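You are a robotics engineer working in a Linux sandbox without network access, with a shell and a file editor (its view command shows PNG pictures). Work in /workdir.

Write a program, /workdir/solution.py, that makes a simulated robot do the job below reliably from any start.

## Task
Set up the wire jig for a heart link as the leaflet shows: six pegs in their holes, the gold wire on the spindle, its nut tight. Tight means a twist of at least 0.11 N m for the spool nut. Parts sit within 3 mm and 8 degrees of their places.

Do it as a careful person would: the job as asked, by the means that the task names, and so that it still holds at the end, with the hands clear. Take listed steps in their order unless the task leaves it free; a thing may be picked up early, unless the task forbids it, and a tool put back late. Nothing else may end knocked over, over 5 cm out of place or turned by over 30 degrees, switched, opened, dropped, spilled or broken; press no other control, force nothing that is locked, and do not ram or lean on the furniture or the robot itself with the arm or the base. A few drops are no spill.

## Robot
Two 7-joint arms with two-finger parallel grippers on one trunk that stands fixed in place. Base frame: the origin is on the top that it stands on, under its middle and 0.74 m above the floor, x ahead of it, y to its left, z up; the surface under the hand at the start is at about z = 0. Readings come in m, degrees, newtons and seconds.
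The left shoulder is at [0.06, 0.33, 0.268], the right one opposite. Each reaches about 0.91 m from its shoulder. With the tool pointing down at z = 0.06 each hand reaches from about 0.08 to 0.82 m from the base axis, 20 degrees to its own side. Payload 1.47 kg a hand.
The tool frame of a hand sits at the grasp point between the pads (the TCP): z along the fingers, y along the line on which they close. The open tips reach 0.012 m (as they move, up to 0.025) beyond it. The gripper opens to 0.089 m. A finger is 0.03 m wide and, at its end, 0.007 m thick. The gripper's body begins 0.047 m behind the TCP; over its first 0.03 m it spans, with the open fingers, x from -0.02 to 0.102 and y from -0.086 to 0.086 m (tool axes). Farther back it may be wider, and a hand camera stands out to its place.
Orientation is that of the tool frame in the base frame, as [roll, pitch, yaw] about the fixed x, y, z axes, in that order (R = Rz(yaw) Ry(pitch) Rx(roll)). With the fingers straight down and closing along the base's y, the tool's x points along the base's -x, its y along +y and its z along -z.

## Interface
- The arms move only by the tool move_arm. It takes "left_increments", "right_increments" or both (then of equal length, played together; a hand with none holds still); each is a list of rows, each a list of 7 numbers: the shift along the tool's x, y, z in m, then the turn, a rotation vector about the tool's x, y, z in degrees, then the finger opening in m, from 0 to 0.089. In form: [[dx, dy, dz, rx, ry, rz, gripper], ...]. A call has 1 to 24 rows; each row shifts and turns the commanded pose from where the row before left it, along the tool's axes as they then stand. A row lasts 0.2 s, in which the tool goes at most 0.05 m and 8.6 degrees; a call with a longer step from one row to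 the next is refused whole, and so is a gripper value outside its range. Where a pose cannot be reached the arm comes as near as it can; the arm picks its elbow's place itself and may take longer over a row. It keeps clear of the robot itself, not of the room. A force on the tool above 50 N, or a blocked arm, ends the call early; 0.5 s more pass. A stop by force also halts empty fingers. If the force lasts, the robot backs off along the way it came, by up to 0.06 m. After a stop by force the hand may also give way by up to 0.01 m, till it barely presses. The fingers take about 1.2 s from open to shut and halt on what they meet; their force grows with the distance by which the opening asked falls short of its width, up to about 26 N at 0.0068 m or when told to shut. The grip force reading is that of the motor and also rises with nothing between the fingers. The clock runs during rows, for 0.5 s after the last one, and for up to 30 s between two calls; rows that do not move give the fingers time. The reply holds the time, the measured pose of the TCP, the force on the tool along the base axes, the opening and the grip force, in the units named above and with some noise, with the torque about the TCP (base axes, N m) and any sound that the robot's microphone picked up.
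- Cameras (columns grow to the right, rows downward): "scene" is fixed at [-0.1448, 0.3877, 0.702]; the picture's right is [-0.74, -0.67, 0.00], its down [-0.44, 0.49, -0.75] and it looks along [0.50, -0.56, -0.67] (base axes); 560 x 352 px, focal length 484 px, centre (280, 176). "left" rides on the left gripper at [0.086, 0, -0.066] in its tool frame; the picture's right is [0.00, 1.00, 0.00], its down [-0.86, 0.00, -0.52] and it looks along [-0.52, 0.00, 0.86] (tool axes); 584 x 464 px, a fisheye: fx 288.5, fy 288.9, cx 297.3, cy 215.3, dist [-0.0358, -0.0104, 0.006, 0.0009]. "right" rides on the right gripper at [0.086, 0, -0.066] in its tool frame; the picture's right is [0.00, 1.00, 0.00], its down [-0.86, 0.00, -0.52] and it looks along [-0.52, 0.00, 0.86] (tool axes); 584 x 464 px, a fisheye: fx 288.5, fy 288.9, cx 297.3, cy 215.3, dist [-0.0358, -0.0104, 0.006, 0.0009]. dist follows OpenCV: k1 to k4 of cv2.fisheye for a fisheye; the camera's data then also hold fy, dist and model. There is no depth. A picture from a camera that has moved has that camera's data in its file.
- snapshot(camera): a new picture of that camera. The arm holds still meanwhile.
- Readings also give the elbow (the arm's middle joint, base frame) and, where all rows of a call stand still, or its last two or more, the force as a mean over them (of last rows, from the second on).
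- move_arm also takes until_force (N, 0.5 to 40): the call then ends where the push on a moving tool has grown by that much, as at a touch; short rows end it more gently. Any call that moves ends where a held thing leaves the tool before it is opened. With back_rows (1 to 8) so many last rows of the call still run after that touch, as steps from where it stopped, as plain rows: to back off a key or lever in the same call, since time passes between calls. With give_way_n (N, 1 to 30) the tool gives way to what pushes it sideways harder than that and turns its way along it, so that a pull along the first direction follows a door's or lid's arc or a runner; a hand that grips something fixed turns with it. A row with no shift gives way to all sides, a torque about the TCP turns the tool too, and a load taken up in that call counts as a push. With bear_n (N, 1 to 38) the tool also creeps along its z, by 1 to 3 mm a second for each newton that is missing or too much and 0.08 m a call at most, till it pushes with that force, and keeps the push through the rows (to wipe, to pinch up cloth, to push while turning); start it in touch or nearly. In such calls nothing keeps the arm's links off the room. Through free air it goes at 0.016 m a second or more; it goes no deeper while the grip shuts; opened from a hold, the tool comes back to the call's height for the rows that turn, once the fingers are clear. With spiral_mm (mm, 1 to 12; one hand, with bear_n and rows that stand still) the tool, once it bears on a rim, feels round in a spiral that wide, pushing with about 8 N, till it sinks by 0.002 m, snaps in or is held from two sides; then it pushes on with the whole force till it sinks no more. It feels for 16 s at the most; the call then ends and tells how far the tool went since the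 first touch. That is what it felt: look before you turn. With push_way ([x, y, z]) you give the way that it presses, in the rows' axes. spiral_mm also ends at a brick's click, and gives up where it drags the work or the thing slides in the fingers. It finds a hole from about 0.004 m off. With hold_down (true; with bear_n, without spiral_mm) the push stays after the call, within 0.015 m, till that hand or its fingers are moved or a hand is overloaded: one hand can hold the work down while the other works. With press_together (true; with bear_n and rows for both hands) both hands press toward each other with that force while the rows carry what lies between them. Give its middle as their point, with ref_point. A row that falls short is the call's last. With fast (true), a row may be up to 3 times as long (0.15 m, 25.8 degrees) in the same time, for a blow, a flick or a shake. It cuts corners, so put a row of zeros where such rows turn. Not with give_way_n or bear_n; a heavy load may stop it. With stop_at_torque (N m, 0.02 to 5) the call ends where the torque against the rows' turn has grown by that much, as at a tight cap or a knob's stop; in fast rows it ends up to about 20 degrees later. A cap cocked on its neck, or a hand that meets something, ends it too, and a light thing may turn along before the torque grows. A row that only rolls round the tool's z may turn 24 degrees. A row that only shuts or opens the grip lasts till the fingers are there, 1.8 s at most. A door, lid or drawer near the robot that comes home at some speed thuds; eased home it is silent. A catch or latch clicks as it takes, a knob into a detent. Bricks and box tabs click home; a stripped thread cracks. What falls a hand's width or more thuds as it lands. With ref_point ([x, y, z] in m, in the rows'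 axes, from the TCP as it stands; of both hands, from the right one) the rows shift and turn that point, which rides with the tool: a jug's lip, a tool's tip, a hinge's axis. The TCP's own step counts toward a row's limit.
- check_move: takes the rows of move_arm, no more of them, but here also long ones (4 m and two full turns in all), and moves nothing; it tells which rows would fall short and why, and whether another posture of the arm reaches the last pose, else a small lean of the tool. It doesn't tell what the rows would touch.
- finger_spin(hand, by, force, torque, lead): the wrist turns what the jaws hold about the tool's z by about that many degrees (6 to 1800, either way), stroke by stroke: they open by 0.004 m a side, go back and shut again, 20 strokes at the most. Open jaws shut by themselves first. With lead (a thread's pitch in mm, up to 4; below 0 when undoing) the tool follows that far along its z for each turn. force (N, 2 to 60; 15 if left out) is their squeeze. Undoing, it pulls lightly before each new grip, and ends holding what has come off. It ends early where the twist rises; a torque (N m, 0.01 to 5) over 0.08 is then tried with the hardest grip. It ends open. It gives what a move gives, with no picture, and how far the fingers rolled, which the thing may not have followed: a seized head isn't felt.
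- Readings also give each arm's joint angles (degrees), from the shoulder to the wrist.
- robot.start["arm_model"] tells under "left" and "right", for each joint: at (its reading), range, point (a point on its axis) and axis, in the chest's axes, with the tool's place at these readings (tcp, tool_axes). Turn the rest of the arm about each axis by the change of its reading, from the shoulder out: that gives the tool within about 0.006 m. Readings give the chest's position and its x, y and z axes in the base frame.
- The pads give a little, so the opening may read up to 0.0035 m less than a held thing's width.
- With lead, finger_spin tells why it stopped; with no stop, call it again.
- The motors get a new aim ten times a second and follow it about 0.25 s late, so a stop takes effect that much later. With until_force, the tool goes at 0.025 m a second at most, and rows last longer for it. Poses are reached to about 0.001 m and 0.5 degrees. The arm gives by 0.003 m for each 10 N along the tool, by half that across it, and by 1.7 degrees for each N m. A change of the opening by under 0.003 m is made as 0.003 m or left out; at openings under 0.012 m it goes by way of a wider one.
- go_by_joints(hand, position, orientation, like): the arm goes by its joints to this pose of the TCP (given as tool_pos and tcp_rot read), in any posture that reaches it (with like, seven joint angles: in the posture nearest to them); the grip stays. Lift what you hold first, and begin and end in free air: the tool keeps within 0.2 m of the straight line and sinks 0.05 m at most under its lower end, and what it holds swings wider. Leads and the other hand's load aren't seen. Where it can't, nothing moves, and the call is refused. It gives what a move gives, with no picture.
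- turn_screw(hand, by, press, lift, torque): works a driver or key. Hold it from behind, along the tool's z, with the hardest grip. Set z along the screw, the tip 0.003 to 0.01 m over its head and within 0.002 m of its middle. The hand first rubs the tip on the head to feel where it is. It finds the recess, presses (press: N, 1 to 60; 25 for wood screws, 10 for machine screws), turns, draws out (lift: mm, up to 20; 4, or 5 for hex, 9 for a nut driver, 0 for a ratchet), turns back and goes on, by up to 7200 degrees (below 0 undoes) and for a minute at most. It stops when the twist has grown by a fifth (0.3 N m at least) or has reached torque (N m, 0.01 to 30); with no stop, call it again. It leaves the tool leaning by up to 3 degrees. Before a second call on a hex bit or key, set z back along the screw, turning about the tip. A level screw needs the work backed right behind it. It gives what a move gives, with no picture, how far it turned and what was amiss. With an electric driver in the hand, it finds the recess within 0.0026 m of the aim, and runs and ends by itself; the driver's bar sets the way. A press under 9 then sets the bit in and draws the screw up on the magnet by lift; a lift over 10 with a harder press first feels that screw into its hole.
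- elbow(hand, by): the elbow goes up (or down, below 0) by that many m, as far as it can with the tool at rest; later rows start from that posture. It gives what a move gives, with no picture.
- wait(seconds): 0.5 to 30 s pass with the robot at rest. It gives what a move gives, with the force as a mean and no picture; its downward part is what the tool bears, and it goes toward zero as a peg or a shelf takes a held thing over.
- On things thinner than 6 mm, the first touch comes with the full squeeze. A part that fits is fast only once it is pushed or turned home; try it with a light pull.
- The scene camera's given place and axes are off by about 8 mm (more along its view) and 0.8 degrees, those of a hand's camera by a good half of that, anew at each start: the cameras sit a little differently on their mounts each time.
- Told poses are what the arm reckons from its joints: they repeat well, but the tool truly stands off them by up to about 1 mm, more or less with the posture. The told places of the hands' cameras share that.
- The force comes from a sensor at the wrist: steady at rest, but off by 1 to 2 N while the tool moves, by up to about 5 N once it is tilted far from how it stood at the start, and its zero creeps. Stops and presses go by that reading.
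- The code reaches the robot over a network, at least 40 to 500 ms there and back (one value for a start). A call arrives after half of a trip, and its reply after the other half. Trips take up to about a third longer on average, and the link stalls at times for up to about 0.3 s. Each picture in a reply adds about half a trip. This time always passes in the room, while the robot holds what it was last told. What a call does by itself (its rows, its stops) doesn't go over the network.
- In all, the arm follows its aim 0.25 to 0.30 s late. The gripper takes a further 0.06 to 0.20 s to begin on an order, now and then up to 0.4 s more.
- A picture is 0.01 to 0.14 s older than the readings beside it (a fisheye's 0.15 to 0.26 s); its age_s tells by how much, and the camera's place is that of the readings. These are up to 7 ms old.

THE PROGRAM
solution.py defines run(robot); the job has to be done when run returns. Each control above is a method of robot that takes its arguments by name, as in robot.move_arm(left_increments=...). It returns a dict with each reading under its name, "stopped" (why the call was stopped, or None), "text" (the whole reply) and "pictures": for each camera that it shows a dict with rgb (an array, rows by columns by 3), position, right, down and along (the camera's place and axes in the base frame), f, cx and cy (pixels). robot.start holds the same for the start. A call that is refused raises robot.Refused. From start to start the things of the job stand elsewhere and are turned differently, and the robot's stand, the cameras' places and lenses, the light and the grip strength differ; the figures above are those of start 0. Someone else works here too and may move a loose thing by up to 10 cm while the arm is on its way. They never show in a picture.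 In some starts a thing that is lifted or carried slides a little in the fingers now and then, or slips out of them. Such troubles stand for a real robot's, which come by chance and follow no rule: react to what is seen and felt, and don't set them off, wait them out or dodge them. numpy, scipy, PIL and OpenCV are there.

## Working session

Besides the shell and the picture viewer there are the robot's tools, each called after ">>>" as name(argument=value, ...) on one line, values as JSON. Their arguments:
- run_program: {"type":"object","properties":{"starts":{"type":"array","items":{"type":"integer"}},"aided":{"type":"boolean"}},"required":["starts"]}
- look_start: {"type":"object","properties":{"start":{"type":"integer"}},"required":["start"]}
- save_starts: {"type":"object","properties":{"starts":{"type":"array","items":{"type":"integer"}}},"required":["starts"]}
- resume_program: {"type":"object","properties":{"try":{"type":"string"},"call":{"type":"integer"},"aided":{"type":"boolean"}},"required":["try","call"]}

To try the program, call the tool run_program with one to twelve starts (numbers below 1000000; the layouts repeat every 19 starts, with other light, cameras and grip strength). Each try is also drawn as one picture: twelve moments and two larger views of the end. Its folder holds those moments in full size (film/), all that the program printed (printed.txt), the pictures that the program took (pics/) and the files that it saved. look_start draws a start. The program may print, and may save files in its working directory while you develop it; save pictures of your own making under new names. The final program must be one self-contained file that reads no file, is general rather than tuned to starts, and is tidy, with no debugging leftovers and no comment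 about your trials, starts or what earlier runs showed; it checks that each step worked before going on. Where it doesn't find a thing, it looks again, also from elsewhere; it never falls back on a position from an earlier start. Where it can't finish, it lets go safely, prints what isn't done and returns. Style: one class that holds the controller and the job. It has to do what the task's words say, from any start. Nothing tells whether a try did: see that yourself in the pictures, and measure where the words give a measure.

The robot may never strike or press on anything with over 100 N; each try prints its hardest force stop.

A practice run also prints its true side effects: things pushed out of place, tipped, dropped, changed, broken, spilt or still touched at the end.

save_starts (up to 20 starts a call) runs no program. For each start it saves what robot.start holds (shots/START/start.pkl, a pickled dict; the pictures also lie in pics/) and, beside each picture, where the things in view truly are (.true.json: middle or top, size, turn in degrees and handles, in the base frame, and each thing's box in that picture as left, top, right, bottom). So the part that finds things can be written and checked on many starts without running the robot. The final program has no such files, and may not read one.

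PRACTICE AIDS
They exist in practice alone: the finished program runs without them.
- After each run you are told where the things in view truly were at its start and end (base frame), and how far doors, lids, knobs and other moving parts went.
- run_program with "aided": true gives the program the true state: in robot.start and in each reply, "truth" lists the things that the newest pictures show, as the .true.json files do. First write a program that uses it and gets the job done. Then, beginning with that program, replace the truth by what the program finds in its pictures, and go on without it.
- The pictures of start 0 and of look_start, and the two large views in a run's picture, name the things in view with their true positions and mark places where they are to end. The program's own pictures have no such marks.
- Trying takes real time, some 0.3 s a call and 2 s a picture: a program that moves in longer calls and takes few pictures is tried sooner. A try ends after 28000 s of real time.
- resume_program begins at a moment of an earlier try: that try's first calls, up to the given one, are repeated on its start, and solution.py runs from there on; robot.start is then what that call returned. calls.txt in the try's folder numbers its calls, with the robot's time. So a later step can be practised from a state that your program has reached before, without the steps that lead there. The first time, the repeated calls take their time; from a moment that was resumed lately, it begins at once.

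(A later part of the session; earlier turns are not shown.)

```bash
cd /workdir; ls; ls dev; cat mk.sh; wc -l src/*.py; cat dev/foot.py; cat dev/t_mem.py
```

```text
a.png
b.png
base0.py
base1.py
caltest.py
dev
fittest.py
lg.sh
lq.sh
mk.sh
pics
runs
sheet.py
sheet0.png
sheet1.png
shots
solution.py
src
src_v1
start0
t_jig.py
util.py
vu.py
bench.pkl
col.py
collect.py
dv.py
ed.py
ends.py
exp.py
final_a.py
final_b.py
foot.py
foot_diag.py
ho.pkl
kin.py
mem.pkl
mk_ho.py
mkbench.py
moves.py
o1.txt
o2.txt
scenes.pkl
sheet.py
show.py
t1.py
t2.py
t_315.py
t_bench.py
t_cal.py
t_cal2.py
t_cal3.py
t_cal4.py
t_drag.py
t_flip.py
t_fol.py
t_foot.py
t_geo.py
t_ho2.py
t_inh.py
t_leaf.py
t_leafs.py
t_mc.py
t_mcv.py
t_mem.py
t_near.py
t_plan.py
t_rack.py
t_rel.py
t_slide.py
t_sur.py
t_tune.py
#!/bin/bash
cd /workdir; cat src/p0.py src/p1.py src/p2.py $@ > solution.py; python3 -c "import ast;ast.parse(open('/workdir/solution.py').read())"
  555 src/p0.py
  300 src/p1.py
  620 src/p2.py
 1475 total


# ==== DEV
import pickle, sys, time, traceback, random
np.set_printoptions(precision=1, suppress=True, linewidth=200)
FORCE, FORCE_MAX = {}, 3
STOP, SALT = 9, 'a'
KN = {'large peg': LARGE, 'slim peg': SLIM, 'medium peg': MEDIUM, 'jig spool': SPOOL, 'spool nut': NUT}
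LOG = open('log.txt', 'w')
def log(*a):
    _print(*a, file=LOG); LOG.flush()
def tilt(p): return round(angle_between(p.axis, UP))
def fmt(p): return f"{p.kind.name} {p.centre*1e3} t{tilt(p)}"
class Dev(JigSetter):
    def __init__(self, robot):
        super().__init__(robot); self.views = []; self.truth = None; self.stats = []; self.trigger = None; self.forced = []; self.checks = 0
        self.rng = random.Random(str(robot.start['left_tool_pos']) + str(robot.start['right_tool_pos']) + SALT)
    def T(self): return f"[{self.reading['time']:.0f}s v{len(self.views)-1}]"
    def err(self, p):
        c = p.centre - p.axis * p.kind.pin / 2
        ts = [t for t in self.truth or [] if KN.get(t['name']) is p.kind]
        if not ts: return ''
        t = min(ts, key=lambda t: apart(c, np.array(t['centre'])))
        return f"err{(c - t['centre'])*1e3} tt{t['tilt']}"
    def look(self, hand):
        snap = self.robot.snapshot; box = {}
        class R:
            def __getattr__(s, n): return getattr(real, n)
            def snapshot(s, **k): box['r'] = snap(**k); return box['r']
        real = self.robot; self.robot = R()
        try: v = super().look(hand)
        finally: self.robot = real
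        self.truth = box['r'].get('truth')
        keep = {k: x for k, x in v.items() if k not in ('colour', 'red', 'open', 'green', 'wood', 'white', 'pink', 'black', 'brass', 'floor')}
        keep.update(hand=hand, truth=self.truth, time=self.reading['time'], jig=self.jig, held=self.held.get(hand), loose=list(self.loose), done=[STEPS.index(s) for s in self.done],
                    tag='/'.join(f.name for f in traceback.extract_stack()[-7:-1]))
        for k in ('held',):
            if keep[k] is not None: keep[k] = (keep[k].kind.name, keep[k].centre, keep[k].axis)
        keep['loose'] = [(p.kind.name, p.centre, p.axis) for p in keep['loose']]
        self.views.append(keep); v['n'] = len(self.views) - 1
        return v
    def play(self, hand, rows, **o):
        if self.trigger and hand in self.held and len(self.held) == 1 and not o and rows[0][6] == SHUT and self.reading['time'] + .2 * len(rows) > self.trigger and np.abs(np.array(rows)[:, :3]).sum() > .017:
            k = int(np.clip((self.trigger - self.reading['time']) / .2, 1, len(rows))); self.trigger = None; self.forced.append(self.held[hand].kind)
            rows = [list(r) for r in rows[:k + 3]]
            for r in rows[max(k - 2, 0):]: r[6] = min(self.gap(hand) + .012, OPEN)
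            super().play(hand, rows + [[0] * 6 + [rows[-1][6]]]); super().play(hand, [[0] * 7])
            self.reading = dict(self.reading, stopped='FORCED: the held thing left the tool')
        else: super().play(hand, rows, **o)
        extra = self.reading['text'].split('time:')[0].strip()
        if self.reading['stopped'] or 'ound' in extra: log(self.T(), '   stop', hand, self.pose(hand)[0]*1e3, self.reading[hand+'_ft_force'], (self.reading['stopped'] or '')[:70], '|', extra[-80:] if 'ound' in extra else '')
        if 'out of reach' in self.reading['text']: log(self.T(), '   short', hand, self.pose(hand)[0]*1e3, self.reading[hand+'_joint angles'], [l for l in self.reading['text'].split('\n') if 'out of reach' in l][0][55:200])
    def swing(self, hand, *a):
        q = self.joints(hand); r = super().swing(hand, *a)
        if not r: log(self.T(), '   swing refused', hand, q)
        return r
    def flipped(self, hand):
        r = super().flipped(hand)
        if r: log(self.T(), '   flipped', hand, self.joints(hand))
        return r
    def calibrate(self, hand):
        super().calibrate(hand); log(self.T(), 'mount', hand, (self.mount[hand]-MOUNT)*1e3, 'jig', self.jig*(1e3,1e3,1e3,1))
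    def survey(self):
        t = time.process_time(); n = len(self.views); super().survey()
        log(self.T(), 'survey', len(self.views) - n, 'views', 'cpu %.0f' % (time.process_time()-t), 'done', [STEPS.index(s) for s in self.done], 'jig', self.jig*(1e3,1e3,1e3,1), 'threaded' * bool(self.threaded))
        self.truth = [t for v in self.views[n:] for t in v['truth'] or []]
        for p in self.loose: log('     ', fmt(p), self.err(p))
    def shown(self, views, step, rise=0.):
        e = self.seated(step); e = e._replace(centre=e.centre + rise * UP); o = [self.seated(x) for x in self.done if x is not step]
        p = fitted(views, e, o, (1, 1, 1, 2, 2, 2), reaches=(4, 3, 2, 2)); r = super().shown(views, step, rise); c = credit(views, p, o)
        if len(views) == 1 or (step in self.done) != bool(r) and not rise or .95 < c < 1.25: log(self.T(), '  shows', STEPS.index(step), rise or '', bool(r), (p.centre-e.centre)*1e3, 't', tilt(p), 'cr %.2f' % c)
        return r
    def plan(self, part, step):
        t = time.process_time(); self.checks = 0
        g = super().plan(part, step)
        if not g: log(self.T(), '  plan', fmt(part), self.err(part), 'NONE', self.checks); return g
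        log(self.T(), '  plan', fmt(part), self.err(part), '->', g.purpose, g.hand, 'rho %.0f lean %.0f gap %.0f' % (winding(g.hand, g.position, g.axes), np.degrees(np.arcsin(g.axes[2, 0])), g.gap*1e3), 'no' * bool(self.checks), self.checks or '', 'cpu %.1f' % (time.process_time()-t))
        return g
    def reaches(self, hand, p, a):
        r = super().reaches(hand, p, a); self.checks += not r
        return r
    def close_on(self, hand, part, width=None):
        try: super().close_on(hand, part, width)
        finally: log(self.T(), '  close', hand, fmt(part), self.err(part), 'gap %.1f' % (self.gap(hand)*1e3), 'local', (part.centre-self.pose(hand)[0])@self.pose(hand)[1]*1e3)
        self.trigger = None
        if self.rng.random() < FORCE.get(part.kind, 0) and len(self.forced) < FORCE_MAX and self.forced.count(part.kind) < 1: self.trigger = self.reading['time'] + self.rng.uniform(2, 8)
    def make_room(self, part):
        log(self.T(), '  make_room', fmt(part)); super().make_room(part); log(self.T(), '  made', [self.pose(h)[0]*1e3 for h in SIDE])
    def put_down(self, hand):
        self.trigger = None; n = len(self.loose); super().put_down(hand); log(self.T(), '  put_down', fmt(self.loose[-1]) if len(self.loose) > n else 'DROPPED', 'no', self.checks)
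    def in_hand(self, hand, view):
        old = self.held[hand]
        try: super().in_hand(hand, view)
        except RuntimeError:
            log(self.T(), '  in_hand lost'); raise
        h = self.held[hand]; p = carried(h, *self.pose(hand))
        log(self.T(), '  in_hand d', (h.centre-old.centre)*1e3, 'ang %.1f' % np.degrees(np.arcsin(h.axis[0])), 'cr %.2f' % credit([view], p, []), 'foot %.1f' % (underside(p)*1e3), self.err(p))
    def tighten(self, hand, lead):
        z = self.pose(hand)[0][2]; super().tighten(hand, lead); log(self.T(), '  tighten', self.tight, 'dz %.1f' % ((self.pose(hand)[0][2]-z)*1e3))
    def do(self, step):
        if STEPS.index(step) >= STOP: raise SystemError('stop')
        log(self.T(), 'STEP', STEPS.index(step), step.kind.name); super().do(step)
    def attempt(self, action):
        def logged():
            try: action()
            except (RuntimeError, self.robot.Refused) as e:
                log(self.T(), 'SETBACK', str(e)[:150], '/'.join(f.name for f in traceback.extract_tb(e.__traceback__)[2:])); self.stats.append((str(e), len(self.done))); self.trigger = None
                if self.stats[-3:] == self.stats[-1:] * 3 and 'left the tool' not in str(e): raise SystemError('repeat')
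                raise
        return super().attempt(logged)
_print = print
def print(*a, **k):
    import re
    _print(*[re.sub(r'the \w+ arm fell short: (stopped in row.*?: )?|the held thing |; the commanded.*', '', str(x).replace('Setback:', '-'))[:110] for x in a], **k)
def run(robot):
    j = Dev(robot)
    try: j.work()
    except SystemError: print('GAVE UP')
    finally:
        pickle.dump(j.views, open('views.pkl', 'wb')); print('time', j.reading['time'], 'views', len(j.views), 'cpu %.0f' % time.process_time())
import resource,sys
print('py',rss())
from dv import *
print('import',rss())
vs=pickle.load(open('/workdir/dev/mem.pkl','rb')); print('load',len(vs),rss())
V=[ready(v) for v in vs]; print('ready',rss(), {k:v.nbytes//1000 for k,v in V[0].items() if hasattr(v,'nbytes') and v.nbytes>1000})
jig=vs[-1]['jig']; spot_jig(V[0]); print('spot',rss())
fl,foot=furniture(V,jig); print('furn',rss()); build_up(fl,placed(jig,PLATE_CORNERS),PLATE); V=[dict(v,floor=fl) for v in V]
pts=lattice(np.arange(.06,foot+.06,.003),np.arange(-.6,.6,.003),0.)
for k in (SPOOL,NUT,LARGE,MEDIUM,SLIM):
    P=search(V,k,fl,pts,[],4); print(k.name,rss())
g=margins(fl); list(makeshift_grips(P[0][1],g[0])); print('plan',rss())
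```

```bash
cd /workdir; cat src/p0.py
```

```text
"""Sets up the wire jig for a heart link: six pegs, the spool of gold wire and its nut.

Lengths are in metres and angles in degrees. Parts are stacks of cylinders, found by colour and fitted to the edges
in the hand cameras' pictures. The jig is found by its holes, which also serve to calibrate those cameras.
"""
import collections
import functools
import itertools

import cv2
import numpy as np
from scipy.ndimage import median_filter, minimum_filter
from scipy.optimize import least_squares
from scipy.spatial.transform import Rotation

# Measured along a part's axis from the middle of its body: the body spans +-half and the pin lies below it.
# Fingers take it by `depth` from the top, or up to `shank` from below when the other hand is to take over.
# Cylinders are (radius, from, to); the colours are those of the first ones.
Kind = collections.namedtuple("Kind", "name colours radius half pin bevel depth shank cylinders rings")
Part = collections.namedtuple("Part", "kind centre axis")
Step = collections.namedtuple("Step", "kind place entry push")
Grasp = collections.namedtuple("Grasp", "purpose hand position axes width gap")

LARGE = Kind("large peg", ("white",), 0.011, 0.008, 0.01, 0.00015, 0.012, -0.0095,
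             ((0.011, -0.008, 0.008), (0.002, -0.018, -0.008)), ())
SLIM = Kind("slim peg", ("brass",), 0.004, 0.014, 0.01, 0.00035, 0.013, -0.003,
            ((0.004, -0.014, 0.014), (0.002, -0.024, -0.014)), ())
MEDIUM = Kind("medium peg", ("black",), 0.006, 0.011, 0.01, 0.00035, 0.014, -0.004,
              ((0.006, -0.011, 0.011), (0.002, -0.021, -0.011)), ())
SPOOL = Kind("spool", ("pink", "brass"), 0.026, 0.0195, 0.0, 0.00025, 0.02, -0.005,
             ((0.026, 0.0175, 0.0195), (0.0215, -0.0175, 0.0175), (0.026, -0.0195, -0.0175)), (0.0045, 0.0145))
NUT = Kind("spool nut", ("brass",), 0.0137, 0.0075, 0.0, 0.0002, 0.01, -0.003,
           ((0.0136, -0.002, 0.0075), (0.009, -0.0075, -0.002)), (0.004,))
ROD = Kind("spindle", (), 0.004, 0.026, 0.0, 0.0, 0.0, 0.0, ((0.004, -0.026, 0.026),), ())

# Heights of the surfaces, and the jig in its own frame: the origin is the middle hole, the spindle lies toward -y.
MAT, RACK, PLATE, SPINDLE_TOP = 0.009, 0.021, 0.037, 0.089
PITCH, SPINDLE = 0.014, -0.094
HOLES = PITCH * np.array([(i, j, 0) for i in range(-3, 4) for j in range(-3, 4)])
PLATE_CORNERS = np.array([(-0.06, -0.127, 0), (0.06, -0.127, 0), (0.06, 0.063, 0), (-0.06, 0.063, 0)])

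# The leaflet's steps in its order: where the part's middle ends up, the height at which it starts to go on, and how
# far it goes on by a push.
STEPS = (Step(LARGE, (PITCH, -PITCH, 0.008), PLATE, 0.01), Step(LARGE, (PITCH, PITCH, 0.008), PLATE, 0.01),
         Step(SLIM, (-PITCH, -PITCH, 0.014), PLATE, 0.01), Step(SLIM, (-PITCH, PITCH, 0.014), PLATE, 0.01),
         Step(MEDIUM, (3 * PITCH, 0, 0.011), PLATE, 0.01), Step(MEDIUM, (-3 * PITCH, 0, 0.011), PLATE, 0.01),
         Step(SPOOL, (0, SPINDLE, 0.0197), SPINDLE_TOP, 0.052), Step(NUT, (0, SPINDLE, 0.047), SPINDLE_TOP, 0.0044))
NUT_TORQUE, NUT_LEAD = 0.16, 1.25

UP = np.array([0.0, 0.0, 1.0])
SIDE = {"left": 1, "right": -1}
OTHER = {"left": "right", "right": "left"}
SHOULDER = {hand: np.array([0.06, 0.33 * side, 0.268]) for hand, side in SIDE.items()}
PARKED_JOINTS, FOLDED_ARM = np.array([-32, -32, 0, 145, 13, 75, -127]), np.array([10, -32, 0, 150])
OPEN, SHUT = 0.089, 0.0
HAND_OVER = np.array([0.37, 0.0, 0.24])
MOUNT = np.r_[0.086, 0, -0.066, Rotation.from_matrix([[0, -0.856, -0.517], [1, 0, 0], [0, -0.517, 0.856]]).as_rotvec()]
# Rounds of the survey: the hands' stations (x, each y to their own side, yaw), the number of spare candidates, the
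# least credit for a part, and for how many of the coming steps a part has to be found to end the survey.
SWEEPS = (((0.33, (0.08, 0.26, 0.44), 90), 2, 1.1, len(STEPS)), ((0.25, (0.45, 0.15, 0.0), 135), 5, 0.95, 1),
          ((0.35, (0.0, 0.17, 0.34, 0.51), 180), 8, 0.75, 1))
JIG_STATIONS = 0.33, (0.08, 0.18, 0.0, 0.3, -0.08), 90
MAT_TINT = np.array([-0.2, -0.05, 4.1])
MAP_CORNER, MAP_SHAPE = np.array([-0.05, -0.75]), (800, 1500)


# ---------------------------------------------------------------- geometry

def first(entry):
    return entry[0]


def dot(a, b):
    return (a * b).sum(-1, keepdims=True)


def unit(v):
    return v / (np.linalg.norm(v, axis=-1, keepdims=True) + 1e-12)


def apart(a, b):
    return np.linalg.norm(a - b, axis=-1)


def angle_between(a, b):
    return np.degrees(np.arccos(np.clip(a @ b, -1, 1)))


def heading(v):
    return np.degrees(np.arctan2(v[1], v[0]))


def turn(axis, degrees):
    return Rotation.from_rotvec(np.multiply(axis, degrees), degrees=True).as_matrix()


def pointing_down(yaw, lean=0.0):
    """Tool axes with the camera toward the robot at yaw 0; a lean above 0 raises the camera's side."""
    return turn(UP, yaw) @ turn([0, 1, 0], lean) @ np.diag([-1.0, 1.0, -1.0])


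def placed(pose, points):
    return pose[:3] + np.asarray(points) @ turn(UP, pose[3]).T


def lattice(xs, ys, z):
    return np.stack(np.meshgrid(xs, ys, [z], indexing="ij"), -1)[:, :, 0]


def carried(held, position, axes):
    """A part given in the tool's frame, in the base frame."""
    return Part(held.kind, position + axes @ held.centre, axes @ held.axis)


def in_tool(part, position, axes):
    """A part in the tool's frame, as the closed pads centre it and square it."""
    flat, axis = np.array([1, 0, 1]), part.axis @ axes
    squared = unit(axis * (flat if abs(axis[1]) < 0.9 else 1 - flat))
    return Part(part.kind, (part.centre - position) @ axes * flat, squared)


def tool_for(held, centre, axis, near_axes):
    """The tool pose nearest to near_axes that brings the held part to this centre and axis."""
    now = near_axes @ held.axis
    axes = turn(unit(np.cross(now, axis)), angle_between(now, axis)) @ near_axes
    return centre - axes @ held.centre, axes


def step_for(part):
    return next(step for step in STEPS if step.kind is part.kind)


def rims(part):
    """Points round both ends of each of the part's cylinders."""
    across = unit(np.cross(part.axis, (0.3, 0.5, 0.7)))
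    circle = Rotation.from_rotvec(np.arange(24)[:, None] * np.pi / 12 * part.axis).apply(across)
    return np.array([np.vstack([part.centre + height * part.axis + radius * circle for height in (low, high)])
                     for radius, low, high in part.kind.cylinders])


def underside(part):
    return rims(part)[..., 2].min()


# ---------------------------------------------------------------- the arms and their grippers

def winding(hand, position, axes, near=180.0):
    """How far the tool is turned from having its camera face the arm's base; the wrist's stops lie at 0 and 360."""
    _, _, z, w = Rotation.from_matrix(axes @ np.diag([-1.0, 1.0, -1.0])).as_quat()
    turned = 2 * np.degrees(np.arctan2(z, w)) - heading(position - SHOULDER[hand])
    return near + (turned - near + 180) % 360 - 180


def tool_at(model, joints):
    """The tool's pose at these joint angles, from the chest."""
    position, axes = np.array(model["tcp"]), np.array(model["tool_axes"])
    for at, point, axis, angle in reversed(list(zip(model["at"], model["point"], model["axis"], joints))):
        rotation = turn(unit(np.array(axis)), angle - at)
        position, axes = point + rotation @ (position - point), rotation @ axes
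    return position, axes


def strain(hand, position, axes):
    """A cost that grows as the wrist nears its stops, its shoulder, the other arm or the end of its reach."""
    flange = position - 0.247 * axes[:, 2]
    along = (flange - SHOULDER[hand]) @ axes[:, 2]
    wrist = np.hypot(along, apart(flange - SHOULDER[hand], along * axes[:, 2]) - 0.076)
    wound = abs(winding(hand, position, axes) - 180)
    room = min(apart(point[:2], SHOULDER[OTHER[hand]][:2]) for point in (position, flange))
    if wound > 168 or not 0.138 < wrist < 0.64 or room < 0.205:
        return np.inf
    return 60 * max(0.19 - wrist, 0) + 40 * max(wrist - 0.52, 0) + 0.08 * max(wound - 140, 0) + 60 * max(0.25 - room, 0)


def outward(hand, position, radius):
    radial = (position - SHOULDER[hand]) * (1, 1, 0)
    return position + unit(radial) * max(radius - np.linalg.norm(radial), 0)


def risen(hand, position, height):
    """The position raised to a height; close to its base the arm has to go outward as it rises."""
    rise = max(height - position[2], 0)
    return outward(hand, position + rise * UP, min(apart(position[:2], SHOULDER[hand][:2]) + 0.6 * rise, 0.17))


def way(hand, start, wound, goal, pace=0.045):
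    """Poses a row apart from start to goal; the tool turns the way round that keeps the wrist off its stops."""
    (position, axes), (goal_position, goal_axes) = start, goal
    spin = winding(hand, *goal) + heading(goal_position - SHOULDER[hand]) - wound - heading(position - SHOULDER[hand])
    swing = Rotation.from_matrix(axes.T @ turn(UP, -spin) @ goal_axes).as_rotvec(degrees=True)
    count = int(max(apart(position, goal_position) / pace, (abs(spin) + np.linalg.norm(swing)) / 8.4)) + 1
    return [(position + (goal_position - position) * share, turn(UP, spin * share) @ axes @ turn(swing, share))
            for share in np.linspace(0, 1, count + 1)]


def rows_through(poses, opening):
    return [np.r_[(b - a) @ a_axes, Rotation.from_matrix(a_axes.T @ b_axes).as_rotvec(degrees=True), opening].tolist()
            for (a, a_axes), (b, b_axes) in zip(poses, poses[1:])]


def tip_reach(gap):
    return np.sqrt(0.055 ** 2 - (gap / 2 - 0.009) ** 2) - 0.030


def gripper_boxes(gap):
    """Boxes in the tool's frame: fingertips, fingers and knuckles in pairs, then the body, the wrist and the camera."""
    half, tip, boxes = gap / 2, tip_reach(gap), []
    for x, y, behind, ahead in ((0.015, 0.008, 0.04, 0.0), (0.011, 0.0155, 0.06, 0.008), (0.012, 0.042, 0.075, 0.04)):
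        boxes.append([(-x, half, tip - behind), (x, half + y, tip - ahead)])
        boxes.append([(-x, -half - y, tip - behind), (x, -half, tip - ahead)])
    return np.array(boxes + [[(-0.025, -0.062, -0.085), (0.04, 0.062, -0.047)],
                             [(-0.052, -0.062, -0.30), (0.045, 0.062, -0.075)],
                             [(0.04, -0.018, -0.11), (0.105, 0.018, -0.05)]])


@functools.lru_cache(maxsize=None)
def gripper_skin(gap):
    skin = []
    for k, (low, high) in enumerate(gripper_boxes(gap)):
        counts = np.ceil((high - low) / (0.003 if k < 2 else 0.007)).astype(int) + 1
        points = np.stack(np.meshgrid(*map(np.linspace, low, high, counts)), -1).reshape(-1, 3)
        skin.append(points[(np.isclose(points, low) | np.isclose(points, high)).any(1)])
    return np.vstack(skin)


def grips(part):
    """Ways to take a part so that it can be seated, or passed to the other hand: cost, purpose, tip, axes, width."""
    kind, centre, axis = part
    yaws = range(0, 360, 15) if abs(axis[2]) > 0.94 else (heading(axis), heading(axis) + 180)
    shank_width = 2 * max(radius for radius, low, _ in kind.cylinders if low < kind.shank)
    for yaw, lean in itertools.product(yaws, (0, -10, 10, -20, 20, -30, 30, 45, 60)):
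        axes = pointing_down(yaw, lean)
        sideways, askew, along = axis @ axes
        cost = abs(lean) / 10 + 20 * abs(askew)
        if along < (-0.9999 if kind is NUT else -0.93):
            for less in (0, 0.003):
                tip = centre + axis * (kind.half - kind.depth + less + 0.0075 * abs(sideways))
                yield cost + 700 * less, "seat", tip, axes, 2 * kind.radius
        shank = centre + axis * (kind.shank - 0.015 * abs(sideways))
        if along > 0.98:
            yield cost + 10, "pass", shank, axes, shank_width
        if sideways < -0.98:
            for depth in (0.008, 0.005, 0.003):
                yield cost + 13 - 300 * depth, "pass", shank + depth * axes[:, 2], axes, shank_width


def laying(held):
    """The cost of setting a held part down and the tool's lean for it: upright if it can be, else level or inverted."""
    upright, options = np.degrees(np.arctan2(held.axis[0], -held.axis[2])), []
    for turned, cost in ((0, 0), (90, 5), (-90, 5), (180, 8), (-180, 8)):
        lean = np.clip(upright + turned, -30, 60)
        left = abs(upright + turned - lean)
        options.append((cost + abs(lean) / 30 + left * (1 if held.kind.pin and not turned else 0.12), lean))
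    return min(options)


def makeshift_grips(part, ground):
    """Ways to take a part anyhow, as deep as the ground allows, so as to set it down where it can be taken better."""
    kind, centre, axis = part
    hull = rims(part).reshape(-1, 3) - centre
    spine = centre + axis * np.concatenate([np.linspace(low, high, 7) for radius, low, high in kind.cylinders
                                            if radius > kind.radius - 0.001])[:, None]
    yaws = np.r_[heading(axis) + np.arange(0, 360, 15), 0, 90, 180, 270]
    for yaw, lean in itertools.product(yaws, (0, -15, 15, -30, 30, 45)):
        axes = pointing_down(yaw, lean)
        (_, askew, along), across = abs(axis @ axes), hull @ axes[:, 1]
        width, slack = np.ptp(across), 0.3 * kind.radius * (1 - along ** 2)
        cost = abs(lean) / 10 + 20 * askew * (1.15 - askew) + laying(in_tool(part, centre, axes))[0]
        for shift in np.linspace(-0.0125, 0.0125, 11):
            tip = centre + axes @ (shift, (across.min() + across.max()) / 2, 0.008)
            room = clearance(ground, tip - tip_reach(width) * axes[:, 2], axes, width + 0.005, width, width / 2, SHUT)
            tip[2] += max(0.0012 - room, 0)
            x, y, z = ((spine - tip) @ axes).T
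            taken = (abs(x) < 0.0135) & (z < slack - 0.0015)
            if taken.mean() > np.clip(np.ptp(y) / 0.014, 0.25, 0.95):
                shallow = 300 * z.mean() + 1500 * max(z[taken].mean() + 0.0015, 0)
                yield cost + 6 * (1 - taken.mean()) + shallow + 250 * abs(x.mean()), "move", tip, axes, width


# ---------------------------------------------------------------- pictures

def project(view, points):
    ray = (points - view["eye"]) @ view["axes"]
    radius = np.hypot(ray[..., 0], ray[..., 1]) + 1e-12
    angle = np.arctan2(radius, ray[..., 2])
    scale = angle * np.polyval(np.r_[view["dist"][::-1], 1.0], angle ** 2) / radius
    return ray[..., :2] * scale[..., None] * (view["f"], view["fy"]) + (view["cx"], view["cy"])


def sample(image, pixels, blend=cv2.INTER_LINEAR):
    """The image's values at these pixels; bytes stand for shares from 0 to 1."""
    flat = np.asarray(pixels, np.float32).reshape(-1, 2)
    values = cv2.remap(image, np.resize(flat, (len(flat) // 256 + 1, 256, 2)), None, blend)
    values = values / np.float32(255) if image.dtype == np.uint8 else values
    return values.reshape((-1,) + image.shape[2:])[:len(flat)].reshape(np.shape(pixels)[:-1] + image.shape[2:])


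def seen(view, layer, points):
    return sample(view[layer], project(view, points))


def band(value, low, high, soft):
    return np.clip(np.minimum(value - low, high - value) / soft + 0.5, 0, 1)


def mounted(view, mount):
    return dict(view, eye=view["tool"] + view["tool_axes"] @ mount[:3],
                axes=view["tool_axes"] @ Rotation.from_rotvec(mount[3:6]).as_matrix())


def open_field(view):
    """The part of the picture that neither the gripper nor the lens's rim covers."""
    mask = np.zeros(view["rgb"].shape[:2], np.uint8)
    cv2.circle(mask, (int(view["cx"]), int(view["cy"])), 280, 255, -1)
    for box in gripper_boxes(view["gap"])[:7]:
        points = np.array(list(itertools.product(*np.linspace(*box, 3).T)))
        pixels = project(view, view["tool"] + points @ view["tool_axes"].T)
        cv2.fillConvexPoly(mask, cv2.convexHull(pixels.astype(np.int32)), 0)
    return mask


def prepared(picture, tool, tool_axes, gap, mount, mat_tint):
    """A picture with its camera's pose and a layer for each material. Colours are judged against the green mat."""
    view = mounted(dict(picture, tool=tool, tool_axes=tool_axes, gap=gap, floor=None), mount)
    view["colour"] = cv2.GaussianBlur(picture["rgb"].astype(np.float32), (0, 0), 0.6)
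    view["red"], view["open"] = view["colour"][..., 0].copy(), open_field(view)
    red, green, blue = np.log(cv2.GaussianBlur(view["colour"], (0, 0), 0.6) + 6).transpose(2, 0, 1)
    tint = np.dstack([red - green, blue - (red + green) / 2, (red + green + blue) / 3])
    mat = tint[(tint[..., 0] < -0.11) & (abs(tint[..., 1] + 0.05) < 0.15) & (view["open"] > 0)]
    view["mat_tint"] = np.median(mat, axis=0) if len(mat) > 3000 else mat_tint
    red, blue, light = (tint - view["mat_tint"]).astype(np.float32).transpose(2, 0, 1)
    layers = dict(
        green=band(red, -0.1, 0.1, 0.04) * band(blue, -0.2, 0.15, 0.05),
        wood=band(red, 0.28, 9, 0.04) * band(blue, -0.65, -0.12, 0.05),
        white=band(red + blue / 4, 0.15, 0.27, 0.04) * band(blue, -0.2, 0.15, 0.08) * band(light, 0, 9, 0.3),
        pink=band(red + blue / 4, 0.265, 0.4, 0.04) * band(blue, -0.16, 0.15, 0.06) * band(light, 0.1, 9, 0.3),
        black=band(red, 0.09, 0.32, 0.08) * band(blue, -0.2, 0.25, 0.1) * band(light, -9, 0.25, 0.3),
        brass=np.maximum(band(blue, -9, -0.6, 0.2), 0.7 * band(view["colour"][..., 1], 245, 999, 10)))
    return dict(view, **{name: np.uint8(255 * layer + 0.5) for name, layer in layers.items()})


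def in_sight(view, points):
    """Whether the view shows these points, with neither the gripper nor the furniture in the way."""
    shown = seen(view, "open", points)
    if view["floor"] is None:
        return shown
    along = points + np.multiply.outer((0.001, 0.004, 0.009, 0.016, 0.025, 0.036), unit(view["eye"] - points))
    return shown * (height_at(view["floor"], along) < along[..., 2] + 0.001).all(0)


def consensus(views, layer, points):
    """A layer at these points, averaged over the views with most weight on the nearest."""
    weights = [in_sight(view, points) / apart(points, view["eye"]) ** 4 for view in views]
    return sum(w * seen(view, layer, points) for view, w in zip(views, weights)) / (sum(weights) + 5)


# ---------------------------------------------------------------- the jig

def spots(view, points):
    """How much each of these points of the plate looks like a hole: dark, in a bright ring."""
    around = np.min([seen(view, "red", points + 0.005 * turn(UP, a)[0]) for a in range(0, 360, 60)], axis=0)
    return np.clip((around - seen(view, "red", points)) / (around + 10) * 2.5 - 0.25, 0, 1)


def hole_pixels(view, pose):
    """The middles of the holes near where this pose puts them, and which of them are clearly seen."""
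    steps = np.arange(-18, 19) / 3000
    offsets = lattice(steps, steps, 0.0).reshape(-1, 3)
    radius = np.linalg.norm(offsets, axis=1)
    middles = placed(pose, HOLES)
    for window in (0.006, 0.006, 0.004, 0.004):
        patch = seen(view, "red", middles[:, None] + offsets)
        ring = patch[:, (radius > 0.0042) & (radius < 0.006)]
        level = np.median(ring, axis=1) + 1
        dark = np.clip((0.9 - patch / level[:, None]) / 0.4, 0, 1) * (radius < window)
        middles = middles + dark @ offsets / (dark.sum(1, keepdims=True) + 1e-6)
    width = 2 * np.sqrt(dark.sum(1) / np.pi) / 3000
    clean = (abs(width - 0.0053) < 0.0012) & (ring.std(1) < 0.15 * level) & (seen(view, "open", middles) > 0.9)
    return project(view, middles), clean


def fit_jig(view, pose):
    """The pose (x, y, z, yaw) moved onto the holes in the view, and the number of holes that agree."""
    for _ in range(2):
        pixels, clean = hole_pixels(view, pose)
        if clean.sum() < 6:
            return pose, 0
        fit = least_squares(lambda x: (project(view, placed(x, HOLES)) - pixels)[clean].ravel(), pose,
                            loss="cauchy", f_scale=0.5, x_scale=[1e-3, 1e-3, 1e-3, 1])
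        pose = fit.x
    return pose, int((np.hypot(*fit.fun.reshape(-1, 2).T) < 0.8).sum())


def jig_merit(view, pose):
    """The evidence for a pose from the plate's rim and from the holes."""
    ends = np.roll(PLATE_CORNERS, -1, 0)
    rim, across = np.linspace(PLATE_CORNERS, ends, 14)[1:-1], np.cross(unit(ends - PLATE_CORNERS), UP) * 0.004
    inner, outer, holes = placed(pose, rim - across), placed(pose, rim + across), placed(pose, HOLES)
    a, b = seen(view, "colour", inner), seen(view, "colour", outer)
    contrast = np.clip(4 * np.abs(a - b).max(-1) / (a.mean(-1) + 10), 0, 1)
    return (((contrast - 0.5) * seen(view, "open", inner) * seen(view, "open", outer)).sum()
            + ((spots(view, holes) - 0.3) * seen(view, "open", holes)).sum())


def spot_jig(view):
    """The jig's pose, searched for in the whole view, or None."""
    step, size = 0.002, 260
    points = lattice(*(view["eye"][:2, None] + step * (np.arange(size) - size / 2)), PLATE)
    holes = cv2.dilate((spots(view, points) * seen(view, "open", points)).astype(np.float32), np.ones((2, 2)))
    holes, best = cv2.GaussianBlur(holes, (0, 0), 0.6), (0,)
    for yaw in range(0, 90, 2):
        votes = holes
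        for way in turn(UP, yaw).T[:2, :2] * PITCH / step:
            votes = sum(cv2.warpAffine(votes, np.array([[1, 0, k * way[1]], [0, 1, k * way[0]]]), (size, size))
                        for k in range(-3, 4))
        best = max(best, (votes.max(), yaw, np.unravel_index(votes.argmax(), votes.shape)))
    if best[0] < 8:
        return None
    rough, _ = fit_jig(view, np.r_[points[best[2]] - (step / 2, step / 2, 0), best[1]])
    options = [np.r_[placed(rough, (i * PITCH, j * PITCH, 0)), rough[3] + quarter]
               for i in range(-5, 6) for j in range(-5, 6) for quarter in (0, 90, -180, -90)]
    pose, count = fit_jig(view, max(options, key=lambda option: jig_merit(view, option)))
    return pose if count >= 12 and jig_merit(view, pose) > 15 and abs(pose[2] - PLATE) < 0.035 else None


def calibrated(views, mount):
    """The camera's place on its hand from views of the jig's holes, or None where these don't agree."""
    sightings = [(view, spot_jig(view)) for view in views]
    sightings = [(view, pose, *hole_pixels(view, pose)) for view, pose in sightings if pose is not None]
    if len(sightings) < 4:
        return None

    def errors(x):
        holes = placed((x[6], x[7], PLATE, x[8]), HOLES)
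        return np.concatenate([(project(mounted(view, x), holes) - pixels)[clean].ravel()
                               for view, _, pixels, clean in sightings])

    fit = least_squares(errors, np.r_[mount, sightings[0][1][[0, 1, 3]]], loss="soft_l1", f_scale=0.3,
                        x_scale=[1e-3] * 3 + [1e-2] * 3 + [1e-3, 1e-3, 1])
    return fit.x[:6] if np.percentile(abs(fit.fun), 95) < 1.8 else None


# ---------------------------------------------------------------- the map of heights, in cells of a millimetre

def cells(points):
    return ((points[..., :2] - MAP_CORNER) * 1000)[..., ::-1]


def height_at(ground, points):
    return sample(ground, cells(points), cv2.INTER_NEAREST)


def build_up(ground, points, height):
    mask = np.zeros(MAP_SHAPE, np.uint8)
    cv2.fillConvexPoly(mask, cv2.convexHull(np.round(cells(points)).astype(np.int32)), 1)
    np.maximum(ground, np.float32(height), out=ground, where=mask > 0)


def patches(mask, points):
    """The rectangles round the connected patches of a mask over these points, the largest first."""
    contours, _ = cv2.findContours(mask.astype(np.uint8), cv2.RETR_EXTERNAL, cv2.CHAIN_APPROX_SIMPLE)
    return [cv2.boxPoints(cv2.minAreaRect(points[c[:, 0, 1], c[:, 0, 0], :2].astype(np.float32)))
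            for c in sorted(contours, key=cv2.contourArea, reverse=True)]


def furniture(views, jig):
    """The map of what stays, and the board's far edge. The leaflet leans back from where the bare table ends."""
    ground, views = np.zeros(MAP_SHAPE, np.float32), [dict(view, floor=None) for view in views]
    xs, ys = (corner + np.arange(size) / 1000 for corner, size in zip(MAP_CORNER, MAP_SHAPE))
    points = lattice(xs[::2], ys[::2], MAT)
    green = (consensus(views, "green", points) > 0.5).astype(np.uint8)
    board = patches(cv2.dilate(cv2.erode(green, np.ones((7, 7))), np.ones((9, 9))), points)
    if not board:
        raise RuntimeError("the work board isn't seen")
    build_up(ground, board[0], MAT)
    on_board = cv2.erode(ground[::2, ::2], np.ones((11, 11))) > 0
    off_jig = (abs((points - jig[:3]) @ turn(UP, jig[3]) - PLATE_CORNERS.mean(0))[..., :2] > (0.075, 0.11)).any(-1)
    wood = consensus(views, "wood", points + UP * (RACK - MAT)) * on_board * off_jig > 0.5
    wood = cv2.morphologyEx(wood.astype(np.uint8), cv2.MORPH_OPEN, np.ones((3, 3)))
    wood = cv2.morphologyEx(wood, cv2.MORPH_CLOSE, np.ones((9, 9)))
    for box in patches(cv2.morphologyEx(wood, cv2.MORPH_OPEN, np.ones((7, 7))), points):
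        if apart(box[0], box[2]) > 0.08:
            build_up(ground, box, RACK)
    edge = board[0][:, 0].max()
    bare = (consensus(views, "wood", lattice(edge + np.arange(14, 44) / 1000, ys, 0.0)) > 0.5).cumprod(0).sum(0)
    bare = minimum_filter(median_filter(bare, 101), 31)
    slope = (xs[:, None] - edge - (bare + 10) / 1000) / np.tan(np.radians(25))
    np.maximum(ground, np.clip(slope, 0, 0.275) * (bare < 30), out=ground)
    circle = np.array([turn(UP, a)[0] for a in range(0, 360, 15)])
    for middle in SHOULDER.values():
        build_up(ground, middle + 0.065 * circle, 0.015)
        build_up(ground, middle + 0.05 * circle, 0.4)
    build_up(ground, 0.06 * circle, 0.4)
    return ground, edge


def widened(ground, millimetres):
    size = 2 * millimetres + 1
    return cv2.dilate(ground, cv2.getStructuringElement(cv2.MORPH_ELLIPSE, (size, size)))


def clearance(ground, position, axes, *gaps):
    """The least height of the gripper above the ground."""
    points = position + np.vstack([gripper_skin(round(gap, 3)) for gap in gaps]) @ axes.T
    return (points[:, 2] - height_at(ground, points)).min()


def crowding(grounds, position, axes, *gaps):
    """A cost for little room round the gripper; grounds are the same map, widened more and more."""
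    for ground, cost in zip(grounds, (np.inf, 5, 2, 0.7)):
        if clearance(ground, position, axes, *gaps) < 0.0008:
            return cost
    return 0.0


def margins(ground):
    return [widened(ground, millimetres) for millimetres in (1, 2, 4, 7)]


def scant_margins(ground):
    """Margins that let the gripper come as close as the map may be wrong; its sense of touch has to tell the rest."""
    return [cv2.erode(ground, np.ones((5, 5))), ground, widened(ground, 1), widened(ground, 2)]


def grip_tiers(part, ground):
    """Sets of grips with the maps that they have to clear: proper ones, makeshift ones, and those that may just fit."""
    grounds = margins(ground)
    yield grips(part), grounds
    yield makeshift_grips(part, grounds[0]), grounds
    grounds = scant_margins(ground)
    yield makeshift_grips(part, grounds[0]), grounds


def drags(part, ground):
    """Ways to lay the shut fingertips on a part's top and draw it into the open: cost, position, axes, shift."""
    kind, centre, axis = part
    hull, along = rims(part).reshape(-1, 3), kind.half * axis * (1, 1, 0)
    crest, grounds = hull[hull[:, 2] > hull[:, 2].max() - 0.001].mean(0), scant_margins(ground)
    room = cv2.distanceTransform((ground < centre[2]).astype(np.uint8), cv2.DIST_L2, 3) / 1000

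    def freedom(shift):
        path = np.linspace(0.1, 1, 10)[:, None, None] * shift + np.linspace(centre - along, centre + along, 5)
        clear = height_at(room, path).min(1)
        return (np.minimum(clear, 0.03) * np.cumprod(clear > 0.7 * kind.radius - 0.002)).mean()

    shifts = sorted((0.03 * turn(UP, bearing)[0] for bearing in range(0, 360, 20)), key=freedom)[-3:]
    for shift, yaw, k, x, y in itertools.product(shifts, range(0, 360, 30), (-0.7, 0, 0.7), (-1, 0, 1), (-1, 0, 1)):
        axes = pointing_down(yaw)
        offset = axes @ (0.012 * x, 0.005 * y, 0)
        position = crest + k * along + offset + tip_reach(SHUT) * UP
        cost = abs(k) + abs(x) + abs(y) + 20000 * offset @ shift - 400 * freedom(shift)
        for share in (0, 0.5, 1):
            if cost < np.inf:
                cost += crowding(grounds, position + share * shift, axes, SHUT) / 3
        yield cost, position, axes, shift
```

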